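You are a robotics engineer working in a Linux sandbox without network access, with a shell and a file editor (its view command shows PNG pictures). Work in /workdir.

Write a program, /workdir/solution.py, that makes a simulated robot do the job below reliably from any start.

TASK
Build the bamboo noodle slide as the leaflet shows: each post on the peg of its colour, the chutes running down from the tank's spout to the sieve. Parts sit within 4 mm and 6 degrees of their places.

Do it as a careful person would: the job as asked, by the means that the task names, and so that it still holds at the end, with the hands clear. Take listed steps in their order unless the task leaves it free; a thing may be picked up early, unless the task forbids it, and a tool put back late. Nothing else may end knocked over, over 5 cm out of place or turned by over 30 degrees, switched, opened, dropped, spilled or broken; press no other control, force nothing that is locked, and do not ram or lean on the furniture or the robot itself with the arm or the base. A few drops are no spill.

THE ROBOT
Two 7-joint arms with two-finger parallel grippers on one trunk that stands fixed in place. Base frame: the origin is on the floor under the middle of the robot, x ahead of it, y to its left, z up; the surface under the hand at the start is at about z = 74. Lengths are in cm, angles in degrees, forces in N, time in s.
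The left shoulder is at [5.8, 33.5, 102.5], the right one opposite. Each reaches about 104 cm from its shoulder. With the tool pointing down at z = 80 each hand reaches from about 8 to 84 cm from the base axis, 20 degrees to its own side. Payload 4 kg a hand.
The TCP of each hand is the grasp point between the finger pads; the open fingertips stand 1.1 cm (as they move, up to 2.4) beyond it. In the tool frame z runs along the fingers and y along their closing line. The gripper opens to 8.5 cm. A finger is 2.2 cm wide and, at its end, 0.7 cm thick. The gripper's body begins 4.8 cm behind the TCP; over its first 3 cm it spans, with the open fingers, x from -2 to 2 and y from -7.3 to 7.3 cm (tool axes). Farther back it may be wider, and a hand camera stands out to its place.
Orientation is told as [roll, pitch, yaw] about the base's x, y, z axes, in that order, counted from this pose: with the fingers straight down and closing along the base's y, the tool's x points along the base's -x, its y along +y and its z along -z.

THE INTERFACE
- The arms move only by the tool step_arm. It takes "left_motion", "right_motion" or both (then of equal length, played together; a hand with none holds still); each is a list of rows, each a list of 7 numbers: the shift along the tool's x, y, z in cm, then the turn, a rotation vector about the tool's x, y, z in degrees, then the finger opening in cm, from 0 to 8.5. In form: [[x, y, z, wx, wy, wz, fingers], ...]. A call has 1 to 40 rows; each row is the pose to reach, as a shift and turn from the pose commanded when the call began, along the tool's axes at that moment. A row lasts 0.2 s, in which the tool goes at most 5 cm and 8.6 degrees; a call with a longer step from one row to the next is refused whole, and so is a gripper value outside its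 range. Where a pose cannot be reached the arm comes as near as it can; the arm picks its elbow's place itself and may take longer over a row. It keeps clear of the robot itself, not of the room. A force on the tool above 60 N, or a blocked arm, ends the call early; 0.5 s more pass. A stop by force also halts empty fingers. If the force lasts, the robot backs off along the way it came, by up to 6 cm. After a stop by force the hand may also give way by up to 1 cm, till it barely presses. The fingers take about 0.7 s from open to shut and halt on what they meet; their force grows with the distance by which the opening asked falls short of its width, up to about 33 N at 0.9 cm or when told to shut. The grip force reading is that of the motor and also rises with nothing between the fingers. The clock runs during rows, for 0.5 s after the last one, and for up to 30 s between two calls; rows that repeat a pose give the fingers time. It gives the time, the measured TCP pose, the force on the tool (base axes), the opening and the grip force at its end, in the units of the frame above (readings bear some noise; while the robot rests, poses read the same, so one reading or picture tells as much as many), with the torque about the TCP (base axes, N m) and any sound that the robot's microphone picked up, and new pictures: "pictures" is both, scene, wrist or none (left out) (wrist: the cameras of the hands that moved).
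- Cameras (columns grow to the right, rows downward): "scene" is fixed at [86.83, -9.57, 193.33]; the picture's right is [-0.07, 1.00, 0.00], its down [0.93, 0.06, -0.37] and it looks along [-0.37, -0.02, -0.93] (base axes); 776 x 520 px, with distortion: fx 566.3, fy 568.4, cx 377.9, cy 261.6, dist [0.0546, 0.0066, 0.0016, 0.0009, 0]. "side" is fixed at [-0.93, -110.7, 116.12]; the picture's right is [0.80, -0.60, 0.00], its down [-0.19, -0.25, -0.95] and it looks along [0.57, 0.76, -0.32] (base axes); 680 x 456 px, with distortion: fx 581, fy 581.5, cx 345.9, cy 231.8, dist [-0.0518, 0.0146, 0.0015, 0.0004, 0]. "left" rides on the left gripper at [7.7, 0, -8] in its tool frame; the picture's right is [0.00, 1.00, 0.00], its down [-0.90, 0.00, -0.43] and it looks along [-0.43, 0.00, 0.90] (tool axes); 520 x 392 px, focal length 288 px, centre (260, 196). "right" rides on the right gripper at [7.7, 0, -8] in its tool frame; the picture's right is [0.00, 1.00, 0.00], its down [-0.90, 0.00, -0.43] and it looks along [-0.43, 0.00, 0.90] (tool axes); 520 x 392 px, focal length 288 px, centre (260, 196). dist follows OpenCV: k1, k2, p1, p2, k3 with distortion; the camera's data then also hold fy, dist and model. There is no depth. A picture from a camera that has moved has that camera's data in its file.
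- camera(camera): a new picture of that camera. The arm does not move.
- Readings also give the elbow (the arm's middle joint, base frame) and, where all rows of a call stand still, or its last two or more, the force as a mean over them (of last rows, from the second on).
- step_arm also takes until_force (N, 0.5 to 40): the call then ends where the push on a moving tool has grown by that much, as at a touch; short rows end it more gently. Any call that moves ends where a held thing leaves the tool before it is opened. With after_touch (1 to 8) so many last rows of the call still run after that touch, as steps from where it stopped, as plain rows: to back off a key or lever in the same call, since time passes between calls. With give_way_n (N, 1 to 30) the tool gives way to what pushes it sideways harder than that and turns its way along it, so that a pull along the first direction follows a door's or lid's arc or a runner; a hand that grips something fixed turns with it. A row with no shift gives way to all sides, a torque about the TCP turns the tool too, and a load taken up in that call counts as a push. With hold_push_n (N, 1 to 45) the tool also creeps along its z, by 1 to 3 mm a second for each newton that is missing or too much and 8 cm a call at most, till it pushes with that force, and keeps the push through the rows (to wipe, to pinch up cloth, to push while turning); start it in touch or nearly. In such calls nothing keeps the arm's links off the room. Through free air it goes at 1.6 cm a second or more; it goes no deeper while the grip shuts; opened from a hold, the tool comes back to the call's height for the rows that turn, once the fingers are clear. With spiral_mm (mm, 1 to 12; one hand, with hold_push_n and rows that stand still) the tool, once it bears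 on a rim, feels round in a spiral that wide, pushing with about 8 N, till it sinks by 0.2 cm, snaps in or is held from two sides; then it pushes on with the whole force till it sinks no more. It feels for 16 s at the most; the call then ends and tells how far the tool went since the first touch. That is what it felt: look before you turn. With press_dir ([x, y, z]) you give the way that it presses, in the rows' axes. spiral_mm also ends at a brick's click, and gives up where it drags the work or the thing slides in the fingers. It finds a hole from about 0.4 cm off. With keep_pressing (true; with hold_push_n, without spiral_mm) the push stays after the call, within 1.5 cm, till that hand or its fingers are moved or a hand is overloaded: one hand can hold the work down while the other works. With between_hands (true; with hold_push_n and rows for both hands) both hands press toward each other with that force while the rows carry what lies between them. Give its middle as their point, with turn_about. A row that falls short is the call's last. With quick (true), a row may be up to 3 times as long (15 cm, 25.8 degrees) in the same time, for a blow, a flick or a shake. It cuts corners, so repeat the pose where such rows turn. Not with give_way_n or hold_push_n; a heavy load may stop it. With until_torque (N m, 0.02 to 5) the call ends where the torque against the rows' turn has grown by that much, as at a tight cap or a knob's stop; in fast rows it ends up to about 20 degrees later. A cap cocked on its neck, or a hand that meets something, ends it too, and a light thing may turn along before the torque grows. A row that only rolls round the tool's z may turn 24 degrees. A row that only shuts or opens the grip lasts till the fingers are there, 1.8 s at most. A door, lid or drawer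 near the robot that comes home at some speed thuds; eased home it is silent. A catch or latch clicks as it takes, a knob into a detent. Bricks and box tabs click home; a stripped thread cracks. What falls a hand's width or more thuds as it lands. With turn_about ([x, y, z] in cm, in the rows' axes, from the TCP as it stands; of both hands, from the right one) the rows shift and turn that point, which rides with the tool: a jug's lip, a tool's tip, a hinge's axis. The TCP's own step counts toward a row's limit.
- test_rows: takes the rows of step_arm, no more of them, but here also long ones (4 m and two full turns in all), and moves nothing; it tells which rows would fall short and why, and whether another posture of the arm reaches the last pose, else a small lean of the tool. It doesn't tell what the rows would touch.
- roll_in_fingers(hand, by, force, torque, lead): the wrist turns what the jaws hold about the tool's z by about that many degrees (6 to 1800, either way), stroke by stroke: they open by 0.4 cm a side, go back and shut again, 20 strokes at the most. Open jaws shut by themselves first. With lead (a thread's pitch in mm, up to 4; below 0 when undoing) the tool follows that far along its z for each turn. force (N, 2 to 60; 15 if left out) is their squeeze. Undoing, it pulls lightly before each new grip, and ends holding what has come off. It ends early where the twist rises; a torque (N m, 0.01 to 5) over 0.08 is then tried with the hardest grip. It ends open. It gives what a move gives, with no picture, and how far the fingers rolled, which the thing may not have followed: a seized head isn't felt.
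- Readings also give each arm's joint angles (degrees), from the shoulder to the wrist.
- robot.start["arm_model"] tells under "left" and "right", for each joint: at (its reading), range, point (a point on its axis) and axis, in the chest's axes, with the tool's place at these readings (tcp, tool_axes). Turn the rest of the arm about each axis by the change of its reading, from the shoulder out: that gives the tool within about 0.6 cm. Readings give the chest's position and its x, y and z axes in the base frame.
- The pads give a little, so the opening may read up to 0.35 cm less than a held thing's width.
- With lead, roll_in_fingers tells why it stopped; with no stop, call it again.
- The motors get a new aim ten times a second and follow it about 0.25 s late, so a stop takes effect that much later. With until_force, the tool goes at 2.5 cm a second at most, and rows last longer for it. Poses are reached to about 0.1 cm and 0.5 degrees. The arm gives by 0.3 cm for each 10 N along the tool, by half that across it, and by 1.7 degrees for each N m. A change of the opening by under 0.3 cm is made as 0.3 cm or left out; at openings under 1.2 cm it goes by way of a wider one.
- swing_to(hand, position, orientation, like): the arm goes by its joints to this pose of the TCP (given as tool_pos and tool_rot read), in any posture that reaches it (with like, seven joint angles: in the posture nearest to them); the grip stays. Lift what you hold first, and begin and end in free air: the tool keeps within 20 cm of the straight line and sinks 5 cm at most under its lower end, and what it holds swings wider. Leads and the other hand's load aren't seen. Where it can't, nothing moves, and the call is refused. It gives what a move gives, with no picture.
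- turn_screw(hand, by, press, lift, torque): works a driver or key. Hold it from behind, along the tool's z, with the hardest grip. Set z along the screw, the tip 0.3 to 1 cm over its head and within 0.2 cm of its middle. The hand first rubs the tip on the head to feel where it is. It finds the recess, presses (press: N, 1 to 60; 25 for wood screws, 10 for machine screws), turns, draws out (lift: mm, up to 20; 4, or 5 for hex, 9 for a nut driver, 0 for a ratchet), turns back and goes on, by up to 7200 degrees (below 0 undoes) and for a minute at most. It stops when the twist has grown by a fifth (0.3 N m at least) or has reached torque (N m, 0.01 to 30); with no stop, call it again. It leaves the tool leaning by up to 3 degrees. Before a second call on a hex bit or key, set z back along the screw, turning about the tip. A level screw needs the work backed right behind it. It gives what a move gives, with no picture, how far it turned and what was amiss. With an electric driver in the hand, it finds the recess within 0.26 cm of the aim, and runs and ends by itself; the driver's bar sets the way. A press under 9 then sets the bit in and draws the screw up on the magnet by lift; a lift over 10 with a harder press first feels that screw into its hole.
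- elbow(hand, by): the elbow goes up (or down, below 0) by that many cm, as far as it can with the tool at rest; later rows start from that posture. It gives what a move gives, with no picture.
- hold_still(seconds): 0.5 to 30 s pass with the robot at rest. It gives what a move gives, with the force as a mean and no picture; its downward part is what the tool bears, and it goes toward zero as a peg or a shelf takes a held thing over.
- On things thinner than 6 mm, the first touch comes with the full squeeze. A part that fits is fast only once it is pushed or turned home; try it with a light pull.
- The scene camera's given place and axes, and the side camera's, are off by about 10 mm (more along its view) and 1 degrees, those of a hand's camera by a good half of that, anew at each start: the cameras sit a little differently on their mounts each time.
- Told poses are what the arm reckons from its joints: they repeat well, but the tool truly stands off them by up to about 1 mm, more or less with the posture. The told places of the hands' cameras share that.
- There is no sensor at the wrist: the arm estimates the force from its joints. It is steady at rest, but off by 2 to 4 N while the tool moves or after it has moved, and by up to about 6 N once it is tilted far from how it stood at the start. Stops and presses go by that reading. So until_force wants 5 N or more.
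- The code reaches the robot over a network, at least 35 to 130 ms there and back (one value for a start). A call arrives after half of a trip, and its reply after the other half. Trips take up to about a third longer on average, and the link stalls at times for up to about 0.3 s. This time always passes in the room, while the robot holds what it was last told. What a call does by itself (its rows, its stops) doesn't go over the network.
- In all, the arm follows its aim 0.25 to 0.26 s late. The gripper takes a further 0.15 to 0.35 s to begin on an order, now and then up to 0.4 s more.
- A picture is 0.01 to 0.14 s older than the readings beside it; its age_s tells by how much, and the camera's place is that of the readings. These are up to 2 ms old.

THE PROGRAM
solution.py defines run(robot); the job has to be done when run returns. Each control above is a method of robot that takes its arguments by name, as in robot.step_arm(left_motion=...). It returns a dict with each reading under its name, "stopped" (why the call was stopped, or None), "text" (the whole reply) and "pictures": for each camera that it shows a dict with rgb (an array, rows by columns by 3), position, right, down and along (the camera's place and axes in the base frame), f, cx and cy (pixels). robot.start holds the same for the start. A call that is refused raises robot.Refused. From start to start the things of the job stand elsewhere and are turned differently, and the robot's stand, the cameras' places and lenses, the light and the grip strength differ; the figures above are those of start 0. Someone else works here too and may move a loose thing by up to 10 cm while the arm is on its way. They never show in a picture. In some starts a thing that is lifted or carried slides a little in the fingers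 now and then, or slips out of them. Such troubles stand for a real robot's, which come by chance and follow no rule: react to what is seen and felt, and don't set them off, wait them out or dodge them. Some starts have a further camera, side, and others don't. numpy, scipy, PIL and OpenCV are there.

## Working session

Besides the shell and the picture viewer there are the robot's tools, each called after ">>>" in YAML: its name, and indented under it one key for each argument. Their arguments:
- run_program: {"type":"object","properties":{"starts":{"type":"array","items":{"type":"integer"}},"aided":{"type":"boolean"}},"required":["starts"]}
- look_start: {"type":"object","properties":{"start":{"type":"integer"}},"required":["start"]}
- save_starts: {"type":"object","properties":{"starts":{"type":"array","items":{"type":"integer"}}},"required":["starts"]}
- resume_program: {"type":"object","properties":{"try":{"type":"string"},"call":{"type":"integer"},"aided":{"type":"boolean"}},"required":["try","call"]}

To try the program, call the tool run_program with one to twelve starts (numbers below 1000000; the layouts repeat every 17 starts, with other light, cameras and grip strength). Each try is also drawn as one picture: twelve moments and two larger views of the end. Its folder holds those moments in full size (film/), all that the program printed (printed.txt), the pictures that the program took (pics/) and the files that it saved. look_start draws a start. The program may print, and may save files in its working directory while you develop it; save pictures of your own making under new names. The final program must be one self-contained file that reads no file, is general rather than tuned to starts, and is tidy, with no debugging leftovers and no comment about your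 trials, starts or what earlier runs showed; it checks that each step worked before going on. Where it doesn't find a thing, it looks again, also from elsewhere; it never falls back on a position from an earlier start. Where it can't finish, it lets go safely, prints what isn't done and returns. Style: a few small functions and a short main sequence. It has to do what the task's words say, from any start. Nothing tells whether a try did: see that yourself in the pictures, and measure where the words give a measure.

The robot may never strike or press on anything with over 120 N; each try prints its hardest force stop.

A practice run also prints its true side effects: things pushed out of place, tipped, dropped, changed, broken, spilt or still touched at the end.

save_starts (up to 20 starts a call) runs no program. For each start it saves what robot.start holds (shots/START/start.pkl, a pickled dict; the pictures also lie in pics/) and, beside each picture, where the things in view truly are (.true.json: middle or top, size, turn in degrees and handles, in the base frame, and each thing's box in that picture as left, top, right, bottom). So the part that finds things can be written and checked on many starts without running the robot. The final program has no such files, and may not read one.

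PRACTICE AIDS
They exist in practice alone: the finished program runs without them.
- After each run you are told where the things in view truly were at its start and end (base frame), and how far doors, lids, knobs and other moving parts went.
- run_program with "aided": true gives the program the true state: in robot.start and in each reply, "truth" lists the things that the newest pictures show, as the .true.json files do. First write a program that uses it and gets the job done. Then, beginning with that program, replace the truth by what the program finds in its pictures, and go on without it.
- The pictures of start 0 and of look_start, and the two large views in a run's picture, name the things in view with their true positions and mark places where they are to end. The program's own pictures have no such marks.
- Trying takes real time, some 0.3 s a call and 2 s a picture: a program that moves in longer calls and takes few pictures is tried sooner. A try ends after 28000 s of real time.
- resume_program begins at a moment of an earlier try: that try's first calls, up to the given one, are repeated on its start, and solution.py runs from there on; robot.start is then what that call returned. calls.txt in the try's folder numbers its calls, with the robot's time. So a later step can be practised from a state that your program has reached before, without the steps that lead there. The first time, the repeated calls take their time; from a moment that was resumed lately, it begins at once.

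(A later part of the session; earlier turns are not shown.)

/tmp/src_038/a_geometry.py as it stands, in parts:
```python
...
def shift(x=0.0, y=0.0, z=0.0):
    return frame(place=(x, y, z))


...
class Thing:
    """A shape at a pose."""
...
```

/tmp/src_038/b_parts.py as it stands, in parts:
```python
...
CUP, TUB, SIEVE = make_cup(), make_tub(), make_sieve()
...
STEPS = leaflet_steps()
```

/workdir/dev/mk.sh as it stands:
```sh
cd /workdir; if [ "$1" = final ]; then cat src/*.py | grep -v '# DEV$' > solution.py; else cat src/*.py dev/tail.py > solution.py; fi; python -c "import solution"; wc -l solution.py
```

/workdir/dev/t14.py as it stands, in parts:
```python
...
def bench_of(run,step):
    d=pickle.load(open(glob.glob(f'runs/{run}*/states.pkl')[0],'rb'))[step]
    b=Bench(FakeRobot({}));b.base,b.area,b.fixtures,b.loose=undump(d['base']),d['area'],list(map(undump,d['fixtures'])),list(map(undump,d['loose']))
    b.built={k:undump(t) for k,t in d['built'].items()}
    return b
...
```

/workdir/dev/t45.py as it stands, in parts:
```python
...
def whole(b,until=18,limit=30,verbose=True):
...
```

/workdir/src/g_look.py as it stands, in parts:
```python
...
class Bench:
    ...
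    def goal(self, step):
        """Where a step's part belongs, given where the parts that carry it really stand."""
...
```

>>> resume_program:
  try: "038_start68"
  call: 38

```text
start 68: the program ran to its end; ended at 119 s after 12 calls; force stops 0; side effects: none; picture: runs/039_start68/film.png
truly, at the start (base frame, cm): noodle slide base middle [48.6, -19.3, 75.7], turned -91.0 degrees; red-banded bamboo post middle [51.0, 3.0, 77.3], turned -90.0 degrees; red-banded bamboo post middle [37.2, 14.3, 77.3], turned -138.0 degrees; yellow-banded bamboo post middle [51.0, 9.2, 79.2], turned -90.0 degrees; yellow-banded bamboo post middle [61.6, 36.2, 78.4], turned -4.0 degrees; blue-banded bamboo post middle [51.0, 15.4, 81.1], turned -90.0 degrees; blue-banded bamboo post middle [57.8, 15.4, 81.1], turned -90.0 degrees; white-banded bamboo post middle [51.0, 21.6, 82.8], turned -90.0 degrees; white-banded bamboo post middle [57.8, 21.6, 82.8], turned -90.0 degrees; bamboo chute middle [44.6, -49.6, 77.2], turned 90.0 degrees; bamboo chute middle [51.4, -49.6, 77.2], turned 90.0 degrees; bamboo chute middle [73.7, -59.7, 76.4], turned -121.0 degrees; bamboo water tank middle [35.6, 24.9, 78.5], turned -142.0 degrees; cane spout middle [54.3, 5.4, 75.4], turned -91.0 degrees; tank lid middle [49.2, 30.4, 75.3], turned -135.0 degrees; striped dipping cup middle [43.2, 11.7, 77.1], turned -90.0 degrees
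truly, at the end (base frame, cm): noodle slide base middle [48.6, -19.3, 75.7], turned -91.0 degrees; red-banded bamboo post middle [51.0, 3.0, 77.3], turned -90.0 degrees; red-banded bamboo post middle [37.2, 14.3, 77.3], turned -138.0 degrees; yellow-banded bamboo post middle [51.0, 9.2, 79.2], turned -90.0 degrees; yellow-banded bamboo post middle [61.6, 36.2, 78.4], turned -4.0 degrees; blue-banded bamboo post middle [51.0, 15.4, 81.1], turned -90.0 degrees; blue-banded bamboo post middle [57.8, 15.4, 81.1], turned -90.0 degrees; white-banded bamboo post middle [51.0, 21.6, 82.8], turned -90.0 degrees; white-banded bamboo post middle [57.8, 21.6, 82.8], turned -90.0 degrees; bamboo chute middle [44.6, -49.6, 77.2], turned 90.0 degrees; bamboo chute middle [51.4, -49.6, 77.2], turned 90.0 degrees; bamboo chute middle [73.7, -59.7, 76.4], turned -121.0 degrees; bamboo water tank middle [35.6, 24.9, 78.5], turned -142.0 degrees; cane spout middle [54.3, 5.4, 75.4], turned -91.0 degrees; tank lid middle [49.2, 30.4, 75.3], turned -135.0 degrees; striped dipping cup middle [43.2, 11.7, 77.1], turned -90.0 degrees
      ~~~~~~~~^^^^^^^^^^^^^^
  File "solution.py", line 1983, in run
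    build(bench, robot.Refused)
    ~~~~~^^^^^^^^^^^^^^^^^^^^^^
  File "solution.py", line 1954, in build
    advance(bench)
    ~~~~~~~^^^^^^^
  File "solution.py", line 1924, in advance
    checkpoint(bench, bench.to_do()[0] if bench.to_do() else 18)  # DEV
    ~~~~~~~~~~^^^^^^^^^^^^^^^^^^^^^^^^^^^^^^^^^^^^^^^^^^^^^^^^^^
  File "solution.py", line 2033, in checkpoint
    if RESUME and len(RESUME) > 2 and index > RESUME[2]: raise SystemExit
                                                         ^^^^^^^^^^^^^^^^
SystemExit
```

```bash
cd /workdir; grep -v travel runs/039_start68/log.txt | cut -c1-220
```

```text
[38 0s] STEP 0
[38 0s] plan 0 right 0.2 tub [ 36.45 -43.63  76.85] yaw -179.8 tilt 0.0 [ 37.67 -48.11  78.95   4.54   1.23 195.18] [ 45.87 -10.04  79.75   0.09   4.7  268.9 ] False
[40 100s] measure #1 0.64 [-0.03  0.03 -0.    0.   -0.    0.  ] tub [ 36.42 -43.6   76.85] yaw -179.8 tilt 0.0 
[42 105s] grasp None 0.56 0.93 24.3 [ 0.02 -0.06 -0.02 -0.12  0.07 -0.12]
[45 112s] load #2 0.53 [ 0.02  0.09 -0.11  1.11  0.53  0.04] 0.56 tub [ 41.31 -10.    80.57] yaw 178.9 tilt 1.3 
[45 112s] site #3 0.41 [-0.   -0.08  0.   -0.   -0.   -0.02] base [ 48.62 -19.41  75.71] yaw -91.1 tilt 0.0 
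[47 116s] touch True 0.13 [-0.5 -0.3 -0.2] [ 0.06 -0.05  0.13  0.16 -0.2   0.02]
[50 119s] placed #4 0 0.59 [-0.01 -0.02  0.1   0.05  0.61  0.04] [-0.01 -0.02  0.1 ] tub [ 41.24 -10.06  77.75] yaw -91.1 tilt 0.6 
[50 119s] CRASH Traceback (most recent call last):   File "solution.py", line 2048, in run     try: real_run(Proxy(robot))          ~~~~~~~~^^^^^^^^^^^^^^   File "solution.py", line 1983, in run     build(bench, robot.Re
[50 119s] cpu 3.5052546400000004
```

```bash
cd /workdir; export OMP_NUM_THREADS=1 OPENBLAS_NUM_THREADS=1; sh dev/mk.sh; cat >> dev/t45.py <<'EOF'
    if k=='e':
        b=bench_of('038_start68',0);b.loose=[t for t in b.loose if t.shape is not TUB]+[Thing(TUB,shift(0,.45,.1)@b.goal(STEPS[0]))];b.setbacks=1;print(whole(b,2))
EOF
(python dev/t45.py e; python dev/t45.py a; python dev/t45.py c) 2>&1 | cut -c1-200 > /tmp/o1.txt & python dev/t45.py b 2>&1 | tail -1 | cut -c1-300; wait; cat /tmp/o1.txt; cat dev/t17.py | head -40
```

```text
2051 solution.py
(True, ['chur1/0>0(4s)', 'cupr6/7>7(24s)', 'chur5/0>0(9s)', '2', '9', 'chur8/0>0(8s)', 'chur5/44>35(3s)', '14', '15', '16', '17'])
0 1.2s right 0.6 tub          [41.2 -9.5 77.7] yaw -91 tilt 0 [ 38.99  -5.44  79.85  -4.11  -2.27 208.9 ] [ 45.87 -10.04  79.75   0.09   4.7   88.9 ] 0.93 2.73 False
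1 0.7s right 0.0 cup          [43.2 11.8 77.1] yaw 180 tilt 0 [ 43.19  11.83  79.21   0.    -0.   179.72] [ 49.33 -15.52  80.01  -0.    -0.   283.9 ] 5.56 7.36 False
(True, ['0', '1'])
11 33.8s left 4.3 blue post    [72.3  2.3 75.2] yaw 87 tilt 90 [71.01  2.36 78.   -0.45 -9.99 87.4 ] [68.01  2.49 78.   -0.45 -9.99 87.4 ] 3.2 3.2 False
(True, ['11'])
8 2.8s right 2.3 yellow post  [ 55.5 -34.   80. ] yaw -90 tilt 0 [ 55.51 -34.04  83.22  -0.    -0.   180.1 ] [ 42.   -51.5   82.42   0.    -0.    45.  ] 2.38 4.18 True
6 3.6s right 13.7 chute        [ 52.7 -29.4  77.5] yaw 80 tilt 79 [ 54.49 -39.16  79.26   6.26  36.47 170.26] [ 68.9  -74.8   80.14  -0.   -42.   180.  ] 0.4 2.2 True
6 0.1s right 0.0 yellow post  [ 42.  -51.5  79.2] yaw 135 tilt 0 [ 42.   -51.5   81.52   0.     0.   135.  ] [ 55.56 -33.99  82.32  -0.    -0.   270.1 ] 2.38 4.18 False
8 0.2s right 0.4 chute        [ 70.  -65.5  76.5] yaw 90 tilt 0 [ 70.   -63.71  78.82 -15.     0.   270.  ] [ 40.   -25.31  84.42 -15.    -0.01 270.05] 4.16 5.76 False
9 0.1s right 2.9 chute        [ 59.5 -54.4  77.3] yaw -91 tilt 0 [ 59.57 -52.8   79.65   0.     0.   268.83] [ 51.63 -34.    88.25  -0.    -0.   180.22] 4.16 4.96 False
(True, ['yelr2/0>0(3s)', 'chur14/37>42(4s)', '6', '8', '9'])
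"""offline: random drops of each shape in the state before its step; can it be planned?"""
exec(open('dev/t14.py').read().split("if __name__")[0])
rng=np.random.default_rng(int(sys.argv[1]));runs=['015_start1','015_start5','017_start6','017_start7','017_start8','017_start9','019_start10','019_start11','019_start13']
steps=list(map(int,sys.argv[3:])) or range(18)
for n in range(int(sys.argv[2])):
    run=rng.choice(runs);idx=int(rng.choice(steps));b=bench_of(run,idx);st=STEPS[idx]
    old=[t for t in b.loose if t.shape is st.shape];
    if len(old)>1:
        for t in old[1:]: b.remove(t)
    th=old[0];b.remove(th);room=b.room();r=int(rng.integers(len(st.shape.rests)))
    if st.shape in(TUB,SIEVE): r=0
    while 1:
        p=th.centre+(b.goal(st)[:3,3]-th.centre)*rng.uniform(0,.9)+rng.normal(0,4,3)
        t=Thing(st.shape,shift(p[0],p[1],TABLE_TOP)@turn(z=rng.uniform(0,360))@st.shape.rests[r])
        g=ground(t.skin,room.things,0);t.T=shift(z=g.max()-TABLE_TOP)@t.T
        if np.ptp(g)<1 and room.tree.query(t.skin)[0].min()>.25 and t.skin[:,0].min()>b.area[0,0] and np.mean(g==g.max())>.7: break
    b.loose.append(t);out=chain(b,idx,False)
    bad=out[-1].startswith('FAIL') or len(out)==5
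    print('BAD' if bad else 'ok',run[4:],idx,r,desc(t),*out,flush=True)
    if bad: pickle.dump((run,idx,t.T),open(f'/tmp/bad_{sys.argv[1]}_{n}.pkl','wb'))
```

>>> run_program:
  starts: [69,70,71,72,73,74,75,76,77,78,79,80]

```text
start 69: the program ran to its end; ended at 814 s after 317 calls; force stops 0; side effects: none; picture: runs/040_start69/film.png
truly, at the start (base frame, cm): noodle slide base middle [50.6, -24.8, 75.7], turned -89.0 degrees; red-banded bamboo post middle [51.0, -2.0, 77.3], turned -90.0 degrees; red-banded bamboo post middle [55.5, -4.5, 77.3], turned 112.0 degrees; yellow-banded bamboo post middle [51.0, 4.2, 79.2], turned -90.0 degrees; yellow-banded bamboo post middle [28.3, 11.3, 78.4], turned 20.0 degrees; blue-banded bamboo post middle [51.0, 10.4, 81.1], turned -90.0 degrees; blue-banded bamboo post middle [57.8, 10.4, 81.1], turned -90.0 degrees; white-banded bamboo post middle [51.0, 16.6, 82.8], turned -90.0 degrees; white-banded bamboo post middle [57.8, 16.6, 82.8], turned -90.0 degrees; bamboo chute middle [47.2, -54.1, 77.2], turned 90.0 degrees; bamboo chute middle [54.0, -54.1, 77.2], turned 90.0 degrees; bamboo chute middle [60.8, -54.1, 77.2], turned -90.0 degrees; bamboo water tank middle [60.2, 26.8, 78.0], turned 53.0 degrees; cane spout middle [26.7, 16.7, 74.6], turned 113.0 degrees; tank lid middle [35.2, 6.7, 76.1], turned -90.0 degrees; striped dipping cup middle [45.5, 9.0, 77.1], turned -179.0 degrees
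truly, at the end (base frame, cm): noodle slide base middle [50.6, -24.8, 75.7], turned -89.0 degrees; red-banded bamboo post middle [41.5, -23.1, 78.1], turned -89.0 degrees; red-banded bamboo post middle [41.7, -34.0, 78.1], turned 100.0 degrees; yellow-banded bamboo post middle [57.2, -35.2, 80.0], turned -89.0 degrees; yellow-banded bamboo post middle [46.2, -35.4, 80.0], turned 19.0 degrees; blue-banded bamboo post middle [58.8, -19.7, 81.9], turned -89.0 degrees; blue-banded bamboo post middle [58.9, -30.7, 81.9], turned 136.0 degrees; white-banded bamboo post middle [56.0, -12.5, 83.6], turned -104.0 degrees; white-banded bamboo post middle [61.2, -12.5, 83.6], turned -89.0 degrees; bamboo chute middle [41.6, -28.5, 82.0], turned 91.0 degrees; bamboo chute middle [58.8, -25.3, 89.6], turned -89.0 degrees; bamboo chute middle [51.7, -35.3, 85.8], turned -179.0 degrees; bamboo water tank middle [58.7, -13.3, 94.6], turned -89.0 degrees; cane spout middle [58.7, -18.0, 93.9], turned 90.0 degrees; tank lid middle [58.7, -12.6, 99.2], turned -89.0 degrees; striped dipping cup middle [50.3, -28.8, 77.9], turned 137.0 degrees
Trying again: things have moved.
Trying again: the tank cannot be placed in this grip.
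Trying again: the right hand was stopped on its way.
The slide is built.

start 70: the program ran to its end; ended at 762 s after 316 calls; force stops 0; side effects: none; picture: runs/040_start70/film.png
truly, at the start (base frame, cm): noodle slide base middle [41.9, -8.5, 75.7], turned -90.0 degrees; red-banded bamboo post middle [46.0, 13.0, 77.3], turned -90.0 degrees; red-banded bamboo post middle [65.2, 33.0, 76.5], turned 56.0 degrees; yellow-banded bamboo post middle [46.0, 19.2, 79.2], turned -90.0 degrees; yellow-banded bamboo post middle [23.9, 23.3, 78.4], turned 105.0 degrees; blue-banded bamboo post middle [46.0, 25.4, 81.1], turned -90.0 degrees; blue-banded bamboo post middle [52.8, 25.4, 81.1], turned -90.0 degrees; white-banded bamboo post middle [46.0, 31.6, 82.8], turned -90.0 degrees; white-banded bamboo post middle [52.8, 31.6, 82.8], turned -90.0 degrees; bamboo chute middle [42.3, -40.5, 77.2], turned 83.0 degrees; bamboo chute middle [49.0, -41.3, 77.2], turned 83.0 degrees; bamboo chute middle [63.1, -46.5, 75.7], turned 72.0 degrees; bamboo water tank middle [44.1, 40.6, 78.0], turned -121.0 degrees; cane spout middle [50.1, 12.3, 75.4], turned 107.0 degrees; tank lid middle [32.0, 41.9, 75.3], turned -159.0 degrees; striped dipping cup middle [38.8, 19.4, 77.1], turned 11.0 degrees
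truly, at the end (base frame, cm): noodle slide base middle [41.9, -8.5, 75.7], turned -90.0 degrees; red-banded bamboo post middle [32.8, -6.6, 78.1], turned -60.0 degrees; red-banded bamboo post middle [32.8, -17.6, 78.1], turned 57.0 degrees; yellow-banded bamboo post middle [48.3, -19.0, 80.0], turned -90.0 degrees; yellow-banded bamboo post middle [37.3, -19.0, 80.0], turned 105.0 degrees; blue-banded bamboo post middle [50.1, -14.4, 81.9], turned 105.0 degrees; blue-banded bamboo post middle [50.1, -3.4, 81.9], turned -89.0 degrees; white-banded bamboo post middle [47.5, 3.7, 83.6], turned -89.0 degrees; white-banded bamboo post middle [52.7, 3.8, 83.6], turned -90.0 degrees; bamboo chute middle [42.8, -19.0, 85.8], turned -180.0 degrees; bamboo chute middle [32.8, -12.1, 82.0], turned 90.0 degrees; bamboo chute middle [50.1, -9.0, 89.6], turned -90.0 degrees; bamboo water tank middle [50.1, 2.9, 94.6], turned -89.0 degrees; cane spout middle [50.2, -1.8, 93.9], turned -89.0 degrees; tank lid middle [50.1, 3.7, 99.2], turned -113.0 degrees; striped dipping cup middle [42.5, -4.7, 77.9], turned 12.0 degrees
The slide is built.

start 71: the program ran to its end; ended at 663 s after 281 calls; force stops 0; side effects: none; picture: runs/040_start71/film.png
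truly, at the start (base frame, cm): noodle slide base middle [49.2, -23.6, 75.7], turned -90.0 degrees; red-banded bamboo post middle [51.0, -2.0, 77.3], turned -90.0 degrees; red-banded bamboo post middle [33.5, 0.4, 77.3], turned -140.0 degrees; yellow-banded bamboo post middle [51.0, 4.2, 79.2], turned -90.0 degrees; yellow-banded bamboo post middle [63.7, 23.0, 78.4], turned -44.0 degrees; blue-banded bamboo post middle [51.0, 10.4, 81.1], turned -90.0 degrees; blue-banded bamboo post middle [57.8, 10.4, 81.1], turned -90.0 degrees; white-banded bamboo post middle [51.0, 16.6, 82.8], turned -90.0 degrees; white-banded bamboo post middle [57.8, 16.6, 82.8], turned -90.0 degrees; bamboo chute middle [45.9, -54.2, 77.2], turned 89.0 degrees; bamboo chute middle [52.7, -54.3, 77.2], turned 89.0 degrees; bamboo chute middle [59.5, -54.4, 77.2], turned -91.0 degrees; bamboo water tank middle [40.5, 29.1, 78.0], turned 58.0 degrees; cane spout middle [44.2, 14.5, 75.4], turned 33.0 degrees; tank lid middle [35.2, 6.7, 76.1], turned -90.0 degrees; striped dipping cup middle [43.2, 6.7, 77.1], turned -90.0 degrees
truly, at the end (base frame, cm): noodle slide base middle [49.2, -23.6, 75.7], turned -90.0 degrees; red-banded bamboo post middle [40.1, -21.6, 78.1], turned -90.0 degrees; red-banded bamboo post middle [40.1, -32.6, 78.1], turned -140.0 degrees; yellow-banded bamboo post middle [55.5, -34.0, 80.0], turned -90.0 degrees; yellow-banded bamboo post middle [44.6, -34.0, 80.0], turned -13.0 degrees; blue-banded bamboo post middle [57.4, -18.5, 81.9], turned -90.0 degrees; blue-banded bamboo post middle [57.4, -29.5, 81.9], turned 75.0 degrees; white-banded bamboo post middle [54.8, -11.3, 83.6], turned -105.0 degrees; white-banded bamboo post middle [60.0, -11.4,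 83.6], turned -90.0 degrees; bamboo chute middle [40.1, -27.1, 82.0], turned 90.0 degrees; bamboo chute middle [57.4, -24.1, 89.6], turned -90.0 degrees; bamboo chute middle [50.1, -34.0, 85.8], turned 180.0 degrees; bamboo water tank middle [57.4, -12.2, 94.6], turned -90.0 degrees; cane spout middle [57.4, -17.0, 93.9], turned -90.0 degrees; tank lid middle [57.5, -11.4, 99.2], turned -90.0 degrees; striped dipping cup middle [49.8, -19.7, 77.9], turned -90.0 degrees
Trying again: things have moved.
The slide is built.

start 72: the program ran to its end; ended at 712 s after 286 calls; force stops 0; side effects: none; picture: runs/040_start72/film.png
truly, at the start (base frame, cm): noodle slide base middle [43.6, -9.3, 75.7], turned -87.0 degrees; red-banded bamboo post middle [47.6, 11.9, 77.3], turned 151.0 degrees; red-banded bamboo post middle [35.3, 33.6, 77.3], turned 88.0 degrees; yellow-banded bamboo post middle [51.0, 19.2, 79.2], turned -90.0 degrees; yellow-banded bamboo post middle [32.6, 14.9, 79.2], turned -164.0 degrees; blue-banded bamboo post middle [51.0, 25.4, 81.1], turned -90.0 degrees; blue-banded bamboo post middle [57.8, 25.4, 81.1], turned -90.0 degrees; white-banded bamboo post middle [51.0, 31.6, 82.8], turned -90.0 degrees; white-banded bamboo post middle [57.8, 31.6, 82.8], turned -90.0 degrees; bamboo chute middle [47.3, -41.1, 77.2], turned 87.0 degrees; bamboo chute middle [54.1, -41.4, 77.2], turned 87.0 degrees; bamboo chute middle [60.9, -41.7, 77.2], turned -93.0 degrees; bamboo water tank middle [45.2, 39.7, 78.0], turned 5.0 degrees; cane spout middle [64.1, 34.0, 74.6], turned 153.0 degrees; tank lid middle [29.0, 29.1, 75.7], turned 1.0 degrees; striped dipping cup middle [43.2, 21.7, 77.1], turned -90.0 degrees
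truly, at the end (base frame, cm): noodle slide base middle [43.6, -9.3, 75.7], turned -87.0 degrees; red-banded bamboo post middle [35.0, -18.8, 78.1], turned 140.0 degrees; red-banded bamboo post middle [34.5, -7.8, 78.1], turned -13.0 degrees; yellow-banded bamboo post middle [39.5, -19.9, 80.0], turned -132.0 degrees; yellow-banded bamboo post middle [50.6, -19.4, 80.0], turned -162.0 degrees; blue-banded bamboo post middle [52.1, -14.9, 81.9], turned 137.0 degrees; blue-banded bamboo post middle [51.6, -3.9, 81.9], turned -87.0 degrees; white-banded bamboo post middle [48.6, 3.2, 83.6], turned -87.0 degrees; white-banded bamboo post middle [53.8, 3.4, 83.6], turned -87.0 degrees; bamboo chute middle [34.8, -13.3, 82.0], turned 93.0 degrees; bamboo chute middle [51.9, -9.4, 89.6], turned -87.0 degrees; bamboo chute middle [45.1, -19.7, 85.8], turned -177.0 degrees; bamboo water tank middle [51.2, 2.5, 94.6], turned -88.0 degrees; cane spout middle [51.4, -2.3, 93.9], turned 92.0 degrees; tank lid middle [51.2, 3.2, 99.2], turned -72.0 degrees; striped dipping cup middle [44.1, -5.5, 77.9], turned -132.0 degrees
Trying again: things have moved.
The slide is built.

start 73: the program ran to its end; ended at 722 s after 300 calls; force stops 0; side effects: none; picture: runs/040_start73/film.png
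truly, at the start (base frame, cm): noodle slide base middle [49.2, -23.3, 75.7], turned -90.0 degrees; red-banded bamboo post middle [45.5, -2.3, 77.3], turned 47.0 degrees; red-banded bamboo post middle [56.7, 1.4, 77.3], turned 12.0 degrees; yellow-banded bamboo post middle [44.5, 12.4, 79.2], turned 74.0 degrees; yellow-banded bamboo post middle [62.5, 28.0, 78.4], turned -22.0 degrees; blue-banded bamboo post middle [51.0, 10.4, 81.1], turned -90.0 degrees; blue-banded bamboo post middle [57.8, 10.4, 81.1], turned -90.0 degrees; white-banded bamboo post middle [51.0, 16.6, 82.8], turned -90.0 degrees; white-banded bamboo post middle [57.8, 16.6, 82.8], turned -90.0 degrees; bamboo chute middle [45.0, -55.8, 77.2], turned 91.0 degrees; bamboo chute middle [51.8, -55.8, 77.2], turned 91.0 degrees; bamboo chute middle [59.7, -54.1, 77.2], turned 92.0 degrees; bamboo water tank middle [44.2, 25.3, 78.0], turned -25.0 degrees; cane spout middle [54.5, 17.7, 75.4], turned -91.0 degrees; tank lid middle [30.4, 1.7, 76.0], turned 107.0 degrees; striped dipping cup middle [43.2, 6.7, 77.1], turned -90.0 degrees
truly, at the end (base frame, cm): noodle slide base middle [49.2, -23.3, 75.7], turned -90.0 degrees; red-banded bamboo post middle [40.1, -32.3, 78.1], turned 46.0 degrees; red-banded bamboo post middle [40.1, -21.3, 78.1], turned 15.0 degrees; yellow-banded bamboo post middle [55.5, -33.8, 80.0], turned 74.0 degrees; yellow-banded bamboo post middle [44.6, -33.7, 80.0], turned -22.0 degrees; blue-banded bamboo post middle [57.4, -18.3, 81.9], turned -91.0 degrees; blue-banded bamboo post middle [57.4, -29.3, 81.9], turned 74.0 degrees; white-banded bamboo post middle [54.8, -11.1, 83.6], turned -106.0 degrees; white-banded bamboo post middle [60.1, -11.2, 83.6],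 turned -90.0 degrees; bamboo chute middle [50.1, -33.8, 85.8], turned 180.0 degrees; bamboo chute middle [57.4, -23.8, 89.6], turned -90.0 degrees; bamboo chute middle [40.1, -26.8, 82.0], turned 90.0 degrees; bamboo water tank middle [57.5, -11.9, 94.6], turned -90.0 degrees; cane spout middle [57.5, -16.7, 93.9], turned 91.0 degrees; tank lid middle [57.5, -11.1, 99.2], turned 3.0 degrees; striped dipping cup middle [48.8, -27.3, 77.9], turned -91.0 degrees
The slide is built.

start 74: the program ran to its end; ended at 1577 s after 625 calls; force stops 0; side effects: none; picture: runs/040_start74/film.png
truly, at the start (base frame, cm): noodle slide base middle [46.6, -23.3, 75.7], turned -90.0 degrees; red-banded bamboo post middle [47.5, -2.7, 77.3], turned 106.0 degrees; red-banded bamboo post middle [33.0, 22.4, 75.2], turned -3.0 degrees; yellow-banded bamboo post middle [51.0, 4.2, 79.2], turned -90.0 degrees; yellow-banded bamboo post middle [74.9, 17.2, 78.4], turned -128.0 degrees; blue-banded bamboo post middle [51.0, 10.4, 81.1], turned -90.0 degrees; blue-banded bamboo post middle [57.8, 10.4, 81.1], turned -90.0 degrees; white-banded bamboo post middle [51.0, 16.6, 82.8], turned -90.0 degrees; white-banded bamboo post middle [57.8, 16.6, 82.8], turned -90.0 degrees; bamboo chute middle [46.9, -55.1, 77.2], turned 92.0 degrees; bamboo chute middle [53.7, -54.8, 77.2], turned 92.0 degrees; bamboo chute middle [60.5, -54.6, 77.2], turned -88.0 degrees; bamboo water tank middle [39.5, 21.9, 78.5], turned -4.0 degrees; cane spout middle [63.5, 23.6, 74.6], turned 13.0 degrees; tank lid middle [55.0, 25.6, 75.3], turned 148.0 degrees; striped dipping cup middle [40.7, 2.6, 77.1], turned 171.0 degrees
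truly, at the end (base frame, cm): noodle slide base middle [46.6, -23.3, 75.7], turned -90.0 degrees; red-banded bamboo post middle [37.4, -32.4, 78.1], turned 120.0 degrees; red-banded bamboo post middle [37.5, -21.4, 78.1], turned -134.0 degrees; yellow-banded bamboo post middle [53.0, -33.8, 80.0], turned -90.0 degrees; yellow-banded bamboo post middle [42.0, -33.8, 80.0], turned 172.0 degrees; blue-banded bamboo post middle [54.8, -18.4, 81.9], turned -90.0 degrees; blue-banded bamboo post middle [54.8, -29.3, 81.9], turned 75.0 degrees; white-banded bamboo post middle [52.3, -11.2, 83.6], turned -91.0 degrees; white-banded bamboo post middle [57.4, -11.2, 83.6], turned -85.0 degrees; bamboo chute middle [37.4, -27.0, 82.0], turned 90.0 degrees; bamboo chute middle [47.5, -33.9, 85.8], turned 180.0 degrees; bamboo chute middle [54.8, -23.9, 89.6], turned -90.0 degrees; bamboo water tank middle [54.8, -12.0, 94.6], turned -90.0 degrees; cane spout middle [54.8, -18.5, 90.7], turned -88.0 degrees; tank lid middle [54.8, -11.1, 99.2], turned 154.0 degrees; striped dipping cup middle [47.2, -19.6, 77.9], turned 168.0 degrees
Trying again: the spout does not sit in its place.
Trying again: things have moved.
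Trying again: things have moved.
Trying again: the fingers missed the spout.
Trying again: things have moved.
Trying again: things have moved.
Trying again: things have moved.
Trying again: the fingers missed the spout.
Trying again: the spout cannot be reached.
Trying again: the spout cannot be reached.
Trying again: the spout cannot be reached.
Trying again: the spout cannot be reached.
Trying again: the spout cannot be reached.
Trying again: the spout cannot be reached.
Trying again: the spout cannot be reached.
Stopped: the spout could not be put in its place.
Not in place: spout.

start 75: the program ran to its end; ended at 711 s after 285 calls; force stops 0; side effects: none; picture: runs/040_start75/film.png
truly, at the start (base frame, cm): noodle slide base middle [43.0, -8.8, 75.7], turned -91.0 degrees; red-banded bamboo post middle [46.0, 13.0, 77.3], turned -90.0 degrees; red-banded bamboo post middle [35.5, 39.2, 76.5], turned -126.0 degrees; yellow-banded bamboo post middle [46.0, 19.2, 79.2], turned -90.0 degrees; yellow-banded bamboo post middle [61.1, 32.3, 78.4], turned 105.0 degrees; blue-banded bamboo post middle [46.0, 25.4, 81.1], turned -90.0 degrees; blue-banded bamboo post middle [52.8, 25.4, 81.1], turned -90.0 degrees; white-banded bamboo post middle [46.0, 31.6, 82.8], turned -90.0 degrees; white-banded bamboo post middle [52.8, 31.6, 82.8], turned -90.0 degrees; bamboo chute middle [41.1, -40.9, 77.2], turned 90.0 degrees; bamboo chute middle [47.9, -40.8, 77.2], turned 90.0 degrees; bamboo chute middle [54.7, -40.8, 77.2], turned -90.0 degrees; bamboo water tank middle [44.1, 40.7, 78.0], turned 2.0 degrees; cane spout middle [37.1, 31.6, 75.4], turned 150.0 degrees; tank lid middle [30.2, 21.7, 76.1], turned -90.0 degrees; striped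 dipping cup middle [38.2, 21.7, 77.1], turned -90.0 degrees
truly, at the end (base frame, cm): noodle slide base middle [43.0, -8.8, 75.7], turned -91.0 degrees; red-banded bamboo post middle [34.0, -6.7, 78.1], turned -121.0 degrees; red-banded bamboo post middle [33.7, -17.7, 78.1], turned -142.0 degrees; yellow-banded bamboo post middle [49.2, -19.5, 80.0], turned -92.0 degrees; yellow-banded bamboo post middle [38.2, -19.2, 80.0], turned 104.0 degrees; blue-banded bamboo post middle [51.1, -15.1, 81.9], turned 103.0 degrees; blue-banded bamboo post middle [51.4, -4.1, 81.9], turned -91.0 degrees; white-banded bamboo post middle [49.0, 3.2, 83.6], turned -92.0 degrees; white-banded bamboo post middle [54.1, 3.1, 83.6], turned -92.0 degrees; bamboo chute middle [51.2, -9.5, 89.6], turned -91.0 degrees; bamboo chute middle [43.7, -19.3, 85.8], turned 179.0 degrees; bamboo chute middle [33.8, -12.3, 82.0], turned 88.0 degrees; bamboo water tank middle [51.5, 2.3, 94.6], turned -92.0 degrees; cane spout middle [51.4, -2.4, 93.9], turned 90.0 degrees; tank lid middle [51.6, 3.1, 99.2], turned -92.0 degrees; striped dipping cup middle [43.7, -5.0, 77.9], turned -91.0 degrees
The slide is built.

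start 76: the program ran to its end; ended at 698 s after 281 calls; force stops 0; side effects: none; picture: runs/040_start76/film.png
truly, at the start (base frame, cm): noodle slide base middle [47.4, -24.4, 75.7], turned -88.0 degrees; red-banded bamboo post middle [42.7, -2.1, 77.3], turned -3.0 degrees; red-banded bamboo post middle [77.6, 22.2, 76.5], turned 128.0 degrees; yellow-banded bamboo post middle [51.0, 4.2, 79.2], turned -90.0 degrees; yellow-banded bamboo post middle [37.2, -2.7, 79.2], turned -15.0 degrees; blue-banded bamboo post middle [51.0, 10.4, 81.1], turned -90.0 degrees; blue-banded bamboo post middle [57.8, 10.4, 81.1], turned -90.0 degrees; white-banded bamboo post middle [51.0, 16.6, 82.8], turned -90.0 degrees; white-banded bamboo post middle [57.8, 16.6, 82.8], turned -90.0 degrees; bamboo chute middle [46.5, -55.7, 77.2], turned 84.0 degrees; bamboo chute middle [53.2, -56.4, 77.2], turned 84.0 degrees; bamboo chute middle [60.1, -64.2, 77.2], turned 89.0 degrees; bamboo water tank middle [42.4, 14.3, 78.8], turned -90.0 degrees; cane spout middle [56.5, 0.8, 75.4], turned -21.0 degrees; tank lid middle [30.3, -1.4, 76.0], turned -83.0 degrees; striped dipping cup middle [43.2, 6.7, 77.1], turned -90.0 degrees
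truly, at the end (base frame, cm): noodle slide base middle [47.4, -24.4, 75.7], turned -88.0 degrees; red-banded bamboo post middle [38.6, -33.7, 78.1], turned -2.0 degrees; red-banded bamboo post middle [38.3, -22.7, 78.1], turned 26.0 degrees; yellow-banded bamboo post middle [54.1, -34.7, 80.0], turned -88.0 degrees; yellow-banded bamboo post middle [43.1, -35.0, 80.0], turned -13.0 degrees; blue-banded bamboo post middle [55.5, -19.2, 81.9], turned -88.0 degrees; blue-banded bamboo post middle [55.8, -30.2, 81.9], turned 136.0 degrees; white-banded bamboo post middle [52.7, -12.0, 83.6], turned -88.0 degrees; white-banded bamboo post middle [57.9, -11.9, 83.6], turned -88.0 degrees; bamboo chute middle [55.6, -24.6, 89.6], turned -89.0 degrees; bamboo chute middle [48.6, -34.9, 85.8], turned -178.0 degrees; bamboo chute middle [38.4, -28.1, 82.0], turned 92.0 degrees; bamboo water tank middle [55.3, -12.8, 94.6], turned -88.0 degrees; cane spout middle [55.5, -17.5, 93.9], turned 92.0 degrees; tank lid middle [55.3, -12.1, 99.2], turned -155.0 degrees; striped dipping cup middle [47.1, -28.3, 77.9], turned 136.0 degrees
The slide is built.

start 77: the program ran to its end; ended at 726 s after 291 calls; force stops 0; side effects: none; picture: runs/040_start77/film.png
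truly, at the start (base frame, cm): noodle slide base middle [47.0, -24.0, 75.7], turned -90.0 degrees; red-banded bamboo post middle [50.9, -2.4, 77.3], turned -90.0 degrees; red-banded bamboo post middle [56.0, 2.6, 77.3], turned -59.0 degrees; yellow-banded bamboo post middle [50.9, 3.8, 79.2], turned -90.0 degrees; yellow-banded bamboo post middle [63.5, -17.2, 78.4], turned 164.0 degrees; blue-banded bamboo post middle [50.9, 10.0, 81.1], turned -90.0 degrees; blue-banded bamboo post middle [57.7, 10.0, 81.1], turned -90.0 degrees; white-banded bamboo post middle [50.8, 16.2, 82.8], turned -90.0 degrees; white-banded bamboo post middle [57.6, 16.2, 82.8], turned -90.0 degrees; bamboo chute middle [46.0, -56.2, 77.2], turned 99.0 degrees; bamboo chute middle [52.7, -55.1, 77.2], turned 99.0 degrees; bamboo chute middle [59.4, -54.1, 77.2], turned -81.0 degrees; bamboo water tank middle [42.3, 13.9, 78.8], turned -90.0 degrees; cane spout middle [30.2, -17.7, 74.6], turned -125.0 degrees; tank lid middle [33.3, -2.0, 76.1], turned -38.0 degrees; striped dipping cup middle [43.5, -1.5, 77.1], turned -106.0 degrees
truly, at the end (base frame, cm): noodle slide base middle [47.0, -24.0, 75.7], turned -90.0 degrees; red-banded bamboo post middle [37.9, -33.1, 78.1], turned -44.0 degrees; red-banded bamboo post middle [37.9, -22.1, 78.1], turned -104.0 degrees; yellow-banded bamboo post middle [42.4, -34.5, 80.0], turned -135.0 degrees; yellow-banded bamboo post middle [53.4, -34.5, 80.0], turned 164.0 degrees; blue-banded bamboo post middle [55.2, -19.0, 81.9], turned -89.0 degrees; blue-banded bamboo post middle [55.2, -30.0, 81.9], turned 136.0 degrees; white-banded bamboo post middle [52.6, -11.8, 83.6], turned -90.0 degrees; white-banded bamboo post middle [57.8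, -11.8, 83.6], turned -90.0 degrees; bamboo chute middle [37.9, -27.7, 82.0], turned 90.0 degrees; bamboo chute middle [55.2, -24.5, 89.6], turned -90.0 degrees; bamboo chute middle [47.9, -34.4, 85.8], turned 180.0 degrees; bamboo water tank middle [55.2, -12.6, 94.6], turned -89.0 degrees; cane spout middle [55.4, -17.5, 93.9], turned -87.0 degrees; tank lid middle [55.3, -11.8, 99.2], turned -38.0 degrees; striped dipping cup middle [47.7, -20.2, 77.9], turned -106.0 degrees
Trying again: things have moved.
The slide is built.

start 78: the program ran to its end; ended at 667 s after 281 calls; force stops 0; side effects: none; picture: runs/040_start78/film.png
truly, at the start (base frame, cm): noodle slide base middle [43.9, -25.4, 75.7], turned 2.0 degrees; red-banded bamboo post middle [44.1, -2.9, 77.3], turned -66.0 degrees; red-banded bamboo post middle [54.8, 0.1, 77.3], turned -53.0 degrees; yellow-banded bamboo post middle [46.0, 4.2, 79.2], turned -90.0 degrees; yellow-banded bamboo post middle [50.6, -0.6, 79.2], turned -173.0 degrees; blue-banded bamboo post middle [46.0, 10.4, 81.1], turned -90.0 degrees; blue-banded bamboo post middle [52.8, 10.4, 81.1], turned -90.0 degrees; white-banded bamboo post middle [46.0, 16.6, 82.8], turned -90.0 degrees; white-banded bamboo post middle [52.8, 16.6, 82.8], turned -90.0 degrees; bamboo chute middle [39.5, -54.1, 77.2], turned 89.0 degrees; bamboo chute middle [46.3, -54.2, 77.2], turned 89.0 degrees; bamboo chute middle [55.6, -57.6, 76.9], turned -113.0 degrees; bamboo water tank middle [60.1, 27.6, 78.0], turned 36.0 degrees; cane spout middle [32.2, 15.4, 75.4], turned -118.0 degrees; tank lid middle [56.6, -6.7, 75.8], turned -170.0 degrees; striped dipping cup middle [39.2, 8.6, 77.1], turned 99.0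 degrees
truly, at the end (base frame, cm): noodle slide base middle [43.9, -25.4, 75.7], turned 2.0 degrees; red-banded bamboo post middle [53.3, -34.2, 78.1], turned -49.0 degrees; red-banded bamboo post middle [42.3, -34.6, 78.1], turned -67.0 degrees; yellow-banded bamboo post middle [54.5, -29.7, 80.0], turned -88.0 degrees; yellow-banded bamboo post middle [54.3, -18.8, 80.0], turned -171.0 degrees; blue-banded bamboo post middle [49.7, -17.1, 81.9], turned 17.0 degrees; blue-banded bamboo post middle [38.7, -17.4, 81.9], turned -88.0 degrees; white-banded bamboo post middle [31.4, -15.0, 83.6], turned -89.0 degrees; white-banded bamboo post middle [31.6, -20.2, 83.6], turned -148.0 degrees; bamboo chute middle [44.2, -17.2, 89.6], turned 2.0 degrees; bamboo chute middle [54.4, -24.2, 85.8], turned -89.0 degrees; bamboo chute middle [47.8, -34.4, 82.0], turned -178.0 degrees; bamboo water tank middle [32.3, -17.6, 94.6], turned 1.0 degrees; cane spout middle [37.1, -17.5, 93.9], turned -179.0 degrees; tank lid middle [31.5, -17.5, 99.2], turned -123.0 degrees; striped dipping cup middle [48.1, -25.6, 77.9], turned 86.0 degrees
The slide is built.

start 79: the program ran to its end; ended at 675 s after 279 calls; force stops 0; side effects: none; picture: runs/040_start79/film.png
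truly, at the start (base frame, cm): noodle slide base middle [47.0, -24.0, 75.7], turned -90.0 degrees; red-banded bamboo post middle [48.0, -3.0, 77.3], turned -125.0 degrees; red-banded bamboo post middle [73.4, 2.2, 76.5], turned -145.0 degrees; yellow-banded bamboo post middle [51.0, 4.2, 79.2], turned -90.0 degrees; yellow-banded bamboo post middle [29.7, -19.8, 78.4], turned 52.0 degrees; blue-banded bamboo post middle [51.0, 10.4, 81.1], turned -90.0 degrees; blue-banded bamboo post middle [57.8, 10.4, 81.1], turned -90.0 degrees; white-banded bamboo post middle [51.0, 16.6, 82.8], turned -90.0 degrees; white-banded bamboo post middle [57.8, 16.6, 82.8], turned -90.0 degrees; bamboo chute middle [46.5, -53.7, 77.2], turned 92.0 degrees; bamboo chute middle [53.3, -53.5, 77.2], turned 92.0 degrees; bamboo chute middle [60.1, -53.3, 77.2], turned -88.0 degrees; bamboo water tank middle [56.9, 28.1, 78.0], turned -80.0 degrees; cane spout middle [64.8, 17.1, 74.6], turned -3.0 degrees; tank lid middle [29.7, 5.9, 75.8], turned 2.0 degrees; striped dipping cup middle [44.9, 9.6, 77.1], turned 8.0 degrees
truly, at the end (base frame, cm): noodle slide base middle [47.0, -24.0, 75.7], turned -90.0 degrees; red-banded bamboo post middle [37.9, -33.1, 78.1], turned 175.0 degrees; red-banded bamboo post middle [37.9, -22.1, 78.1], turned 172.0 degrees; yellow-banded bamboo post middle [53.4, -34.5, 80.0], turned -90.0 degrees; yellow-banded bamboo post middle [42.4, -34.5, 80.0], turned 36.0 degrees; blue-banded bamboo post middle [55.2, -19.0, 81.9], turned -90.0 degrees; blue-banded bamboo post middle [55.2, -30.0, 81.9], turned 75.0 degrees; white-banded bamboo post middle [52.6, -11.8, 83.6], turned -90.0 degrees; white-banded bamboo post middle [57.8, -11.8, 83.6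], turned -90.0 degrees; bamboo chute middle [55.2, -24.5, 89.6], turned -90.0 degrees; bamboo chute middle [48.0, -34.5, 85.8], turned -180.0 degrees; bamboo chute middle [37.9, -27.7, 82.0], turned 90.0 degrees; bamboo water tank middle [55.2, -12.5, 94.6], turned -90.0 degrees; cane spout middle [55.3, -17.3, 93.9], turned -88.0 degrees; tank lid middle [55.2, -11.8, 99.2], turned -74.0 degrees; striped dipping cup middle [46.7, -28.0, 77.9], turned -52.0 degrees
The slide is built.

start 80: the program ran to its end; ended at 693 s after 283 calls; force stops 0; side effects: none; picture: runs/040_start80/film.png
truly, at the start (base frame, cm): noodle slide base middle [46.2, -21.9, 75.7], turned 6.0 degrees; red-banded bamboo post middle [51.0, -2.0, 77.3], turned -90.0 degrees; red-banded bamboo post middle [47.1, 15.7, 77.3], turned 98.0 degrees; yellow-banded bamboo post middle [51.0, 4.2, 79.2], turned -90.0 degrees; yellow-banded bamboo post middle [58.3, 26.4, 78.4], turned -41.0 degrees; blue-banded bamboo post middle [51.0, 10.4, 81.1], turned -90.0 degrees; blue-banded bamboo post middle [57.8, 10.4, 81.1], turned -90.0 degrees; white-banded bamboo post middle [51.0, 16.6, 82.8], turned -90.0 degrees; white-banded bamboo post middle [57.8, 16.6, 82.8], turned -90.0 degrees; bamboo chute middle [44.9, -56.2, 77.2], turned 108.0 degrees; bamboo chute middle [51.3, -54.1, 77.2], turned 108.0 degrees; bamboo chute middle [57.8, -52.0, 77.2], turned -72.0 degrees; bamboo water tank middle [71.4, 25.4, 78.0], turned 127.0 degrees; cane spout middle [33.6, 23.0, 74.6], turned 134.0 degrees; tank lid middle [35.2, 6.7, 76.1], turned -90.0 degrees; striped dipping cup middle [43.2, 6.7, 77.1], turned -90.0 degrees
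truly, at the end (base frame, cm): noodle slide base middle [46.2, -21.9, 75.7], turned 6.0 degrees; red-banded bamboo post middle [56.2, -29.9, 78.1], turned -84.0 degrees; red-banded bamboo post middle [45.3, -31.1, 78.1], turned -105.0 degrees; yellow-banded bamboo post middle [56.0, -14.4, 80.0], turned -84.0 degrees; yellow-banded bamboo post middle [57.1, -25.3, 80.0], turned -50.0 degrees; blue-banded bamboo post middle [40.3, -14.2, 81.9], turned -84.0 degrees; blue-banded bamboo post middle [51.3, -13.0, 81.9], turned 6.0 degrees; white-banded bamboo post middle [33.4, -17.6, 83.6], turned -143.0 degrees; white-banded bamboo post middle [32.9, -12.4, 83.6], turned -84.0 degrees; bamboo chute middle [50.7, -30.5, 82.0], turned -174.0 degrees; bamboo chute middle [45.8, -13.6, 89.6], turned 6.0 degrees; bamboo chute middle [56.6, -19.9, 85.8], turned -84.0 degrees; bamboo water tank middle [34.0, -15.0, 94.6], turned 6.0 degrees; cane spout middle [38.7, -14.5, 93.9], turned 5.0 degrees; tank lid middle [33.3, -15.1, 99.2], turned -83.0 degrees; striped dipping cup middle [42.3, -21.6, 77.9], turned -84.0 degrees
The slide is built.
```

```bash
cd /workdir; grep -v travel runs/040_start74/log.txt | awk '/STEP 17/{f=1} f' | cut -c1-200 | grep -vE "support" | head -64
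```

```text
[283 696s] STEP 17
[283 696s] plan 17 left 2.3 spout [63.47 23.8  74.57] yaw 103.3 tilt 90.0 [ 64.64  24.07  76.64   0.15   0.04 193.29] [ 53.69 -17.79  95.81  -0.38 -30.    89.27] False
[285 702s] measure #86 0.67 [-0.08 -0.05 -0.   -0.   -0.   -0.24] spout [63.39 23.75 74.57] yaw 103.1 tilt 90.0 
[287 706s] grasp None 1.2 1.2 35.8 [ 0.02  0.05  0.02  0.1  -0.18  0.09]
[290 714s] load #87 0.5 [-0.01 -0.01 -0.05  0.   -0.91 -0.02] 1.2 spout [ 47.57 -15.33  95.08] yaw 1.1 tilt 90.9 
[290 714s] site #88 0.48 [ 0.16  0.07  0.    0.   -0.    0.06] base [ 46.69 -23.18  75.71] yaw -90.2 tilt 0.0 
[293 722s] slide #90 0.1 0.2 [ 2.1 -4.6  1.7] [-0.02 -0.07  0.31  0.07 -0.26 -0.18] spout [ 54.96 -16.6   94.33] yaw -1.1 tilt 90.1 
[293 722s] MISS (0, 0)
[296 727s] load #91 0.53 [ 0.   -0.02 -0.02  0.01  0.06 -0.24] 1.15 spout [ 48.05 -15.24  95.36] yaw -0.8 tilt 89.9 
[296 727s] site #92 0.48 [-0.02  0.    0.   -0.   -0.    0.03] base [ 46.67 -23.18  75.71] yaw -90.2 tilt 0.0 
[299 734s] slide #94 0.1 0.65 [ 0.9 -2.   1.4] [ 0.05  0.09  0.15 -0.09  0.14  0.23] spout [ 55.06 -16.41  94.17] yaw -0.7 tilt 89.9 
[301 736s] slide #95 0.6 1.25 [ 1.3 -2.6  1.3] [-0.05  0.55  0.07 -0.09  0.04 -0.37] spout [ 54.98 -15.97  94.09] yaw -1.3 tilt 89.9 
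[305 740s] placed #96 17 0.18 [-0.02 -0.13 -0.    0.   -0.   -0.33] [-0.02 -0.13 -0.  ] spout [ 55.   -16.64  94.02] yaw 60.8 tilt 90.0 
[310 756s] placed #97 17 0.23 [-0.35 -0.65  0.02  2.38 -0.02 -3.29] [-0.35 -0.65  0.02] spout [ 54.67 -17.16  94.04] yaw 88.0 tilt 92.4 
[310 756s] TROUBLE 17 the spout does not sit in its place
[318 784s] search 0.16 spout [ 67.54 -33.41  76.44] yaw 99.1 tilt 88.8 
[345 838s] search 0.24 spout [ 54.26 -19.07  94.07] yaw -81.8 tilt 83.8 
[345 838s] plan 17 right 1.5 spout [ 54.26 -19.07  94.07] yaw -81.8 tilt 83.8 [ 54.15 -17.65  96.    -6.19  -0.89 274.11] [ 55.   -17.71  96.09   0.    -0.    89.19] False
[348 851s] measure #98 0.45 [-0.48  1.16 -0.2  -0.4  -0.21 -4.39] spout [ 53.78 -17.91  93.87] yaw -84.8 tilt 83.4 
[348 851s] TROUBLE 17 things have moved
[348 851s] plan 17 right 1.0 spout [ 53.78 -17.91  93.87] yaw -84.8 tilt 83.4 [ 53.76 -18.86  96.07  -6.64  -0.61  89.71] [ 55.   -17.71  96.09   0.    -0.    89.19] False
[350 861s] measure #99 0.32 [-0.11 -1.56  0.28 -1.41  0.04  0.94] spout [ 53.67 -19.47  94.15] yaw -85.1 tilt 82.0 
[350 861s] TROUBLE 17 things have moved
[350 861s] plan 17 left 3.1 spout [ 53.67 -19.47  94.15] yaw -85.1 tilt 82.0 [ 52.56 -20.4   96.2   -6.93 -30.77  92.83] [ 53.9  -17.69  95.93  -0.42 -30.    89.19] False
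[353 874s] measure #100 0.34 [-0.28  0.14  0.01  1.11 -0.09 -1.52] spout [ 53.4  -19.33  94.16] yaw -85.2 tilt 83.1 
[355 878s] grasp None 0.0 1.2 27.5 [ 0.28 -0.12 -0.02 -0.74  0.2   1.8 ]
[357 881s] TROUBLE 17 the fingers missed the spout
[365 905s] search 0.16 spout [ 67.4  -32.75  75.99] yaw 94.4 tilt 84.4 
[392 954s] gone 0.14 lid [ 55.   -10.93  99.29] yaw -90.2 tilt 0.0
[392 954s] gone #101 lid [ 55.   -10.93  99.29] yaw -90.2 tilt 0.0 
[392 954s] search 0.38 lid [ 53.65 -10.38  99.81] yaw -89.7 tilt 0.9 
[392 954s] search 0.32 spout [ 53.42 -17.28  92.71] yaw 88.0 tilt 97.5 
[392 954s] plan 16 right 7.1 spout [ 53.42 -17.28  92.71] yaw 88.0 tilt 97.5 [ 53.39 -18.16  94.86  -7.46   0.22  88.14] [ 40.1    6.    77.62  -0.   -15.   180.  ] True
[395 973s] measure #102 0.33 [ 0.   -1.69  0.09  3.17 -0.1  -3.09] spout [ 53.43 -18.96  92.8 ] yaw 85.4 tilt 100.7 
[395 973s] TROUBLE 17 things have moved
[395 973s] plan 16 right 4.9 spout [ 53.43 -18.96  92.8 ] yaw 85.4 tilt 100.7 [ 53.5  -18.19  95.18  10.67  -0.86 265.04] [ 50.35 -52.85  77.57   0.     0.   135.  ] True
[397 984s] measure #103 0.43 [ 0.27  1.6   0.46 -6.13  0.15  5.28] spout [ 53.7  -17.36  93.25] yaw 90.0 tilt 94.6 
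[397 984s] TROUBLE 16 things have moved
[397 984s] plan 16 right 4.2 spout [ 53.7  -17.36  93.25] yaw 90.0 tilt 94.6 [ 53.7  -18.14  95.45 -10.43  -0.09  90.33] [ 41.5    8.6   77.62  15.    -0.   270.  ] True
[399 996s] measure #104 0.36 [-0.03 -1.39 -0.34  0.86  0.02 -0.92] spout [ 53.67 -18.76  92.91] yaw 89.3 tilt 95.4 
[399 996s] TROUBLE 16 things have moved
[399 996s] plan 16 right 4.4 spout [ 53.67 -18.76  92.91] yaw 89.3 tilt 95.4 [ 53.65 -20.15  94.86   5.44  -0.07  89.41] [ 41.5   11.2   77.44  -0.    -0.   270.  ] True
[401 1002s] measure #105 0.27 [-0.   -0.11 -0.    0.11  0.01 -0.33] spout [ 53.67 -18.87  92.91] yaw 89.1 tilt 95.5 
[403 1007s] grasp None 0.0 1.2 26.5 [ 0.05  0.14 -0.03 -0.06  0.09  0.12]
[405 1010s] TROUBLE 16 the fingers missed the spout
[411 1025s] search 0.54 spout [ 54.78 -18.56  90.66] yaw 92.6 tilt 93.6 
[411 1025s] plan 16 left 5.2 lid [ 53.65 -10.38  99.81] yaw -89.7 tilt 0.0 [ 53.19 -10.38 102.36   0.07 -15.     0.27] [ 43.17  13.67  78.63  10.61 -10.61  45.  ] True
[415 1048s] measure #106 0.68 [ 0.12  0.23  0.02  0.   -0.    0.02] lid [ 53.77 -10.15  99.83] yaw -89.7 tilt 0.0 
[417 1052s] grasp None 1.76 1.78 36.3 [-0.09 -0.33 -0.1   0.1   0.2   0.09]
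[421 1060s] load #107 0.73 [ 0.05  0.11 -0.13 -0.04  0.54  0.01] 1.76 lid [43.32 14.13 78.81] yaw -59.9 tilt 0.5 
[423 1064s] down [ 0.02 -0.1   0.03 -0.2   0.05  0.03]
[426 1067s] plan 16 right 1.0 lid [43.57 13.99 76.09] yaw -60.0 tilt 0.0 [ 43.57  13.99  78.69   0.    -0.   300.04] [ 55.1  -10.91 101.89   0.    -0.   299.78] False
[429 1085s] measure #108 0.6 [-0.04 -0.34 -0.   -0.    0.   -0.04] lid [43.54 13.65 76.09] yaw -60.0 tilt 0.0 
[431 1090s] grasp None 1.76 1.78 36.1 [ 0.07  0.29 -0.02 -0.31 -0.06 -0.06]
[434 1096s] load #109 0.32 [ 0.03  0.06  0.05  0.02 -0.53 -0.  ] 1.76 lid [ 52.84 -14.78 102.27] yaw -60.4 tilt 0.8 
[434 1096s] site #110 0.44 [-0.2  -0.33 -0.    0.   -0.    0.25] base [ 46.53 -23.54  75.71] yaw -90.0 tilt 0.0 
[436 1103s] touch True -0.16 [0.6 0.3 2.1] [ 0.03  0.03 -0.16 -0.34 -0.06  0.08]
[439 1106s] placed #112 16 0.53 [-0.03  0.09 -0.    0.    0.    0.  ] [-0.03  0.09 -0.  ] lid [ 54.82 -11.19  99.29] yaw -90.0 tilt 0.0 
[439 1106s] TROUBLE 17 the spout cannot be reached
[445 1132s] search 0.54 spout [ 54.84 -18.57  90.7 ] yaw 90.2 tilt 94.1 
[445 1132s] TROUBLE 17 the spout cannot be reached
[451 1156s] search 0.23 spout [ 68.13 -34.83  76.21] yaw -82.3 tilt 90.7 
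[479 1208s] search 0.56 spout [ 54.84 -18.61  90.8 ] yaw 87.9 tilt 93.2 
[479 1208s] TROUBLE 17 the spout cannot be reached
```

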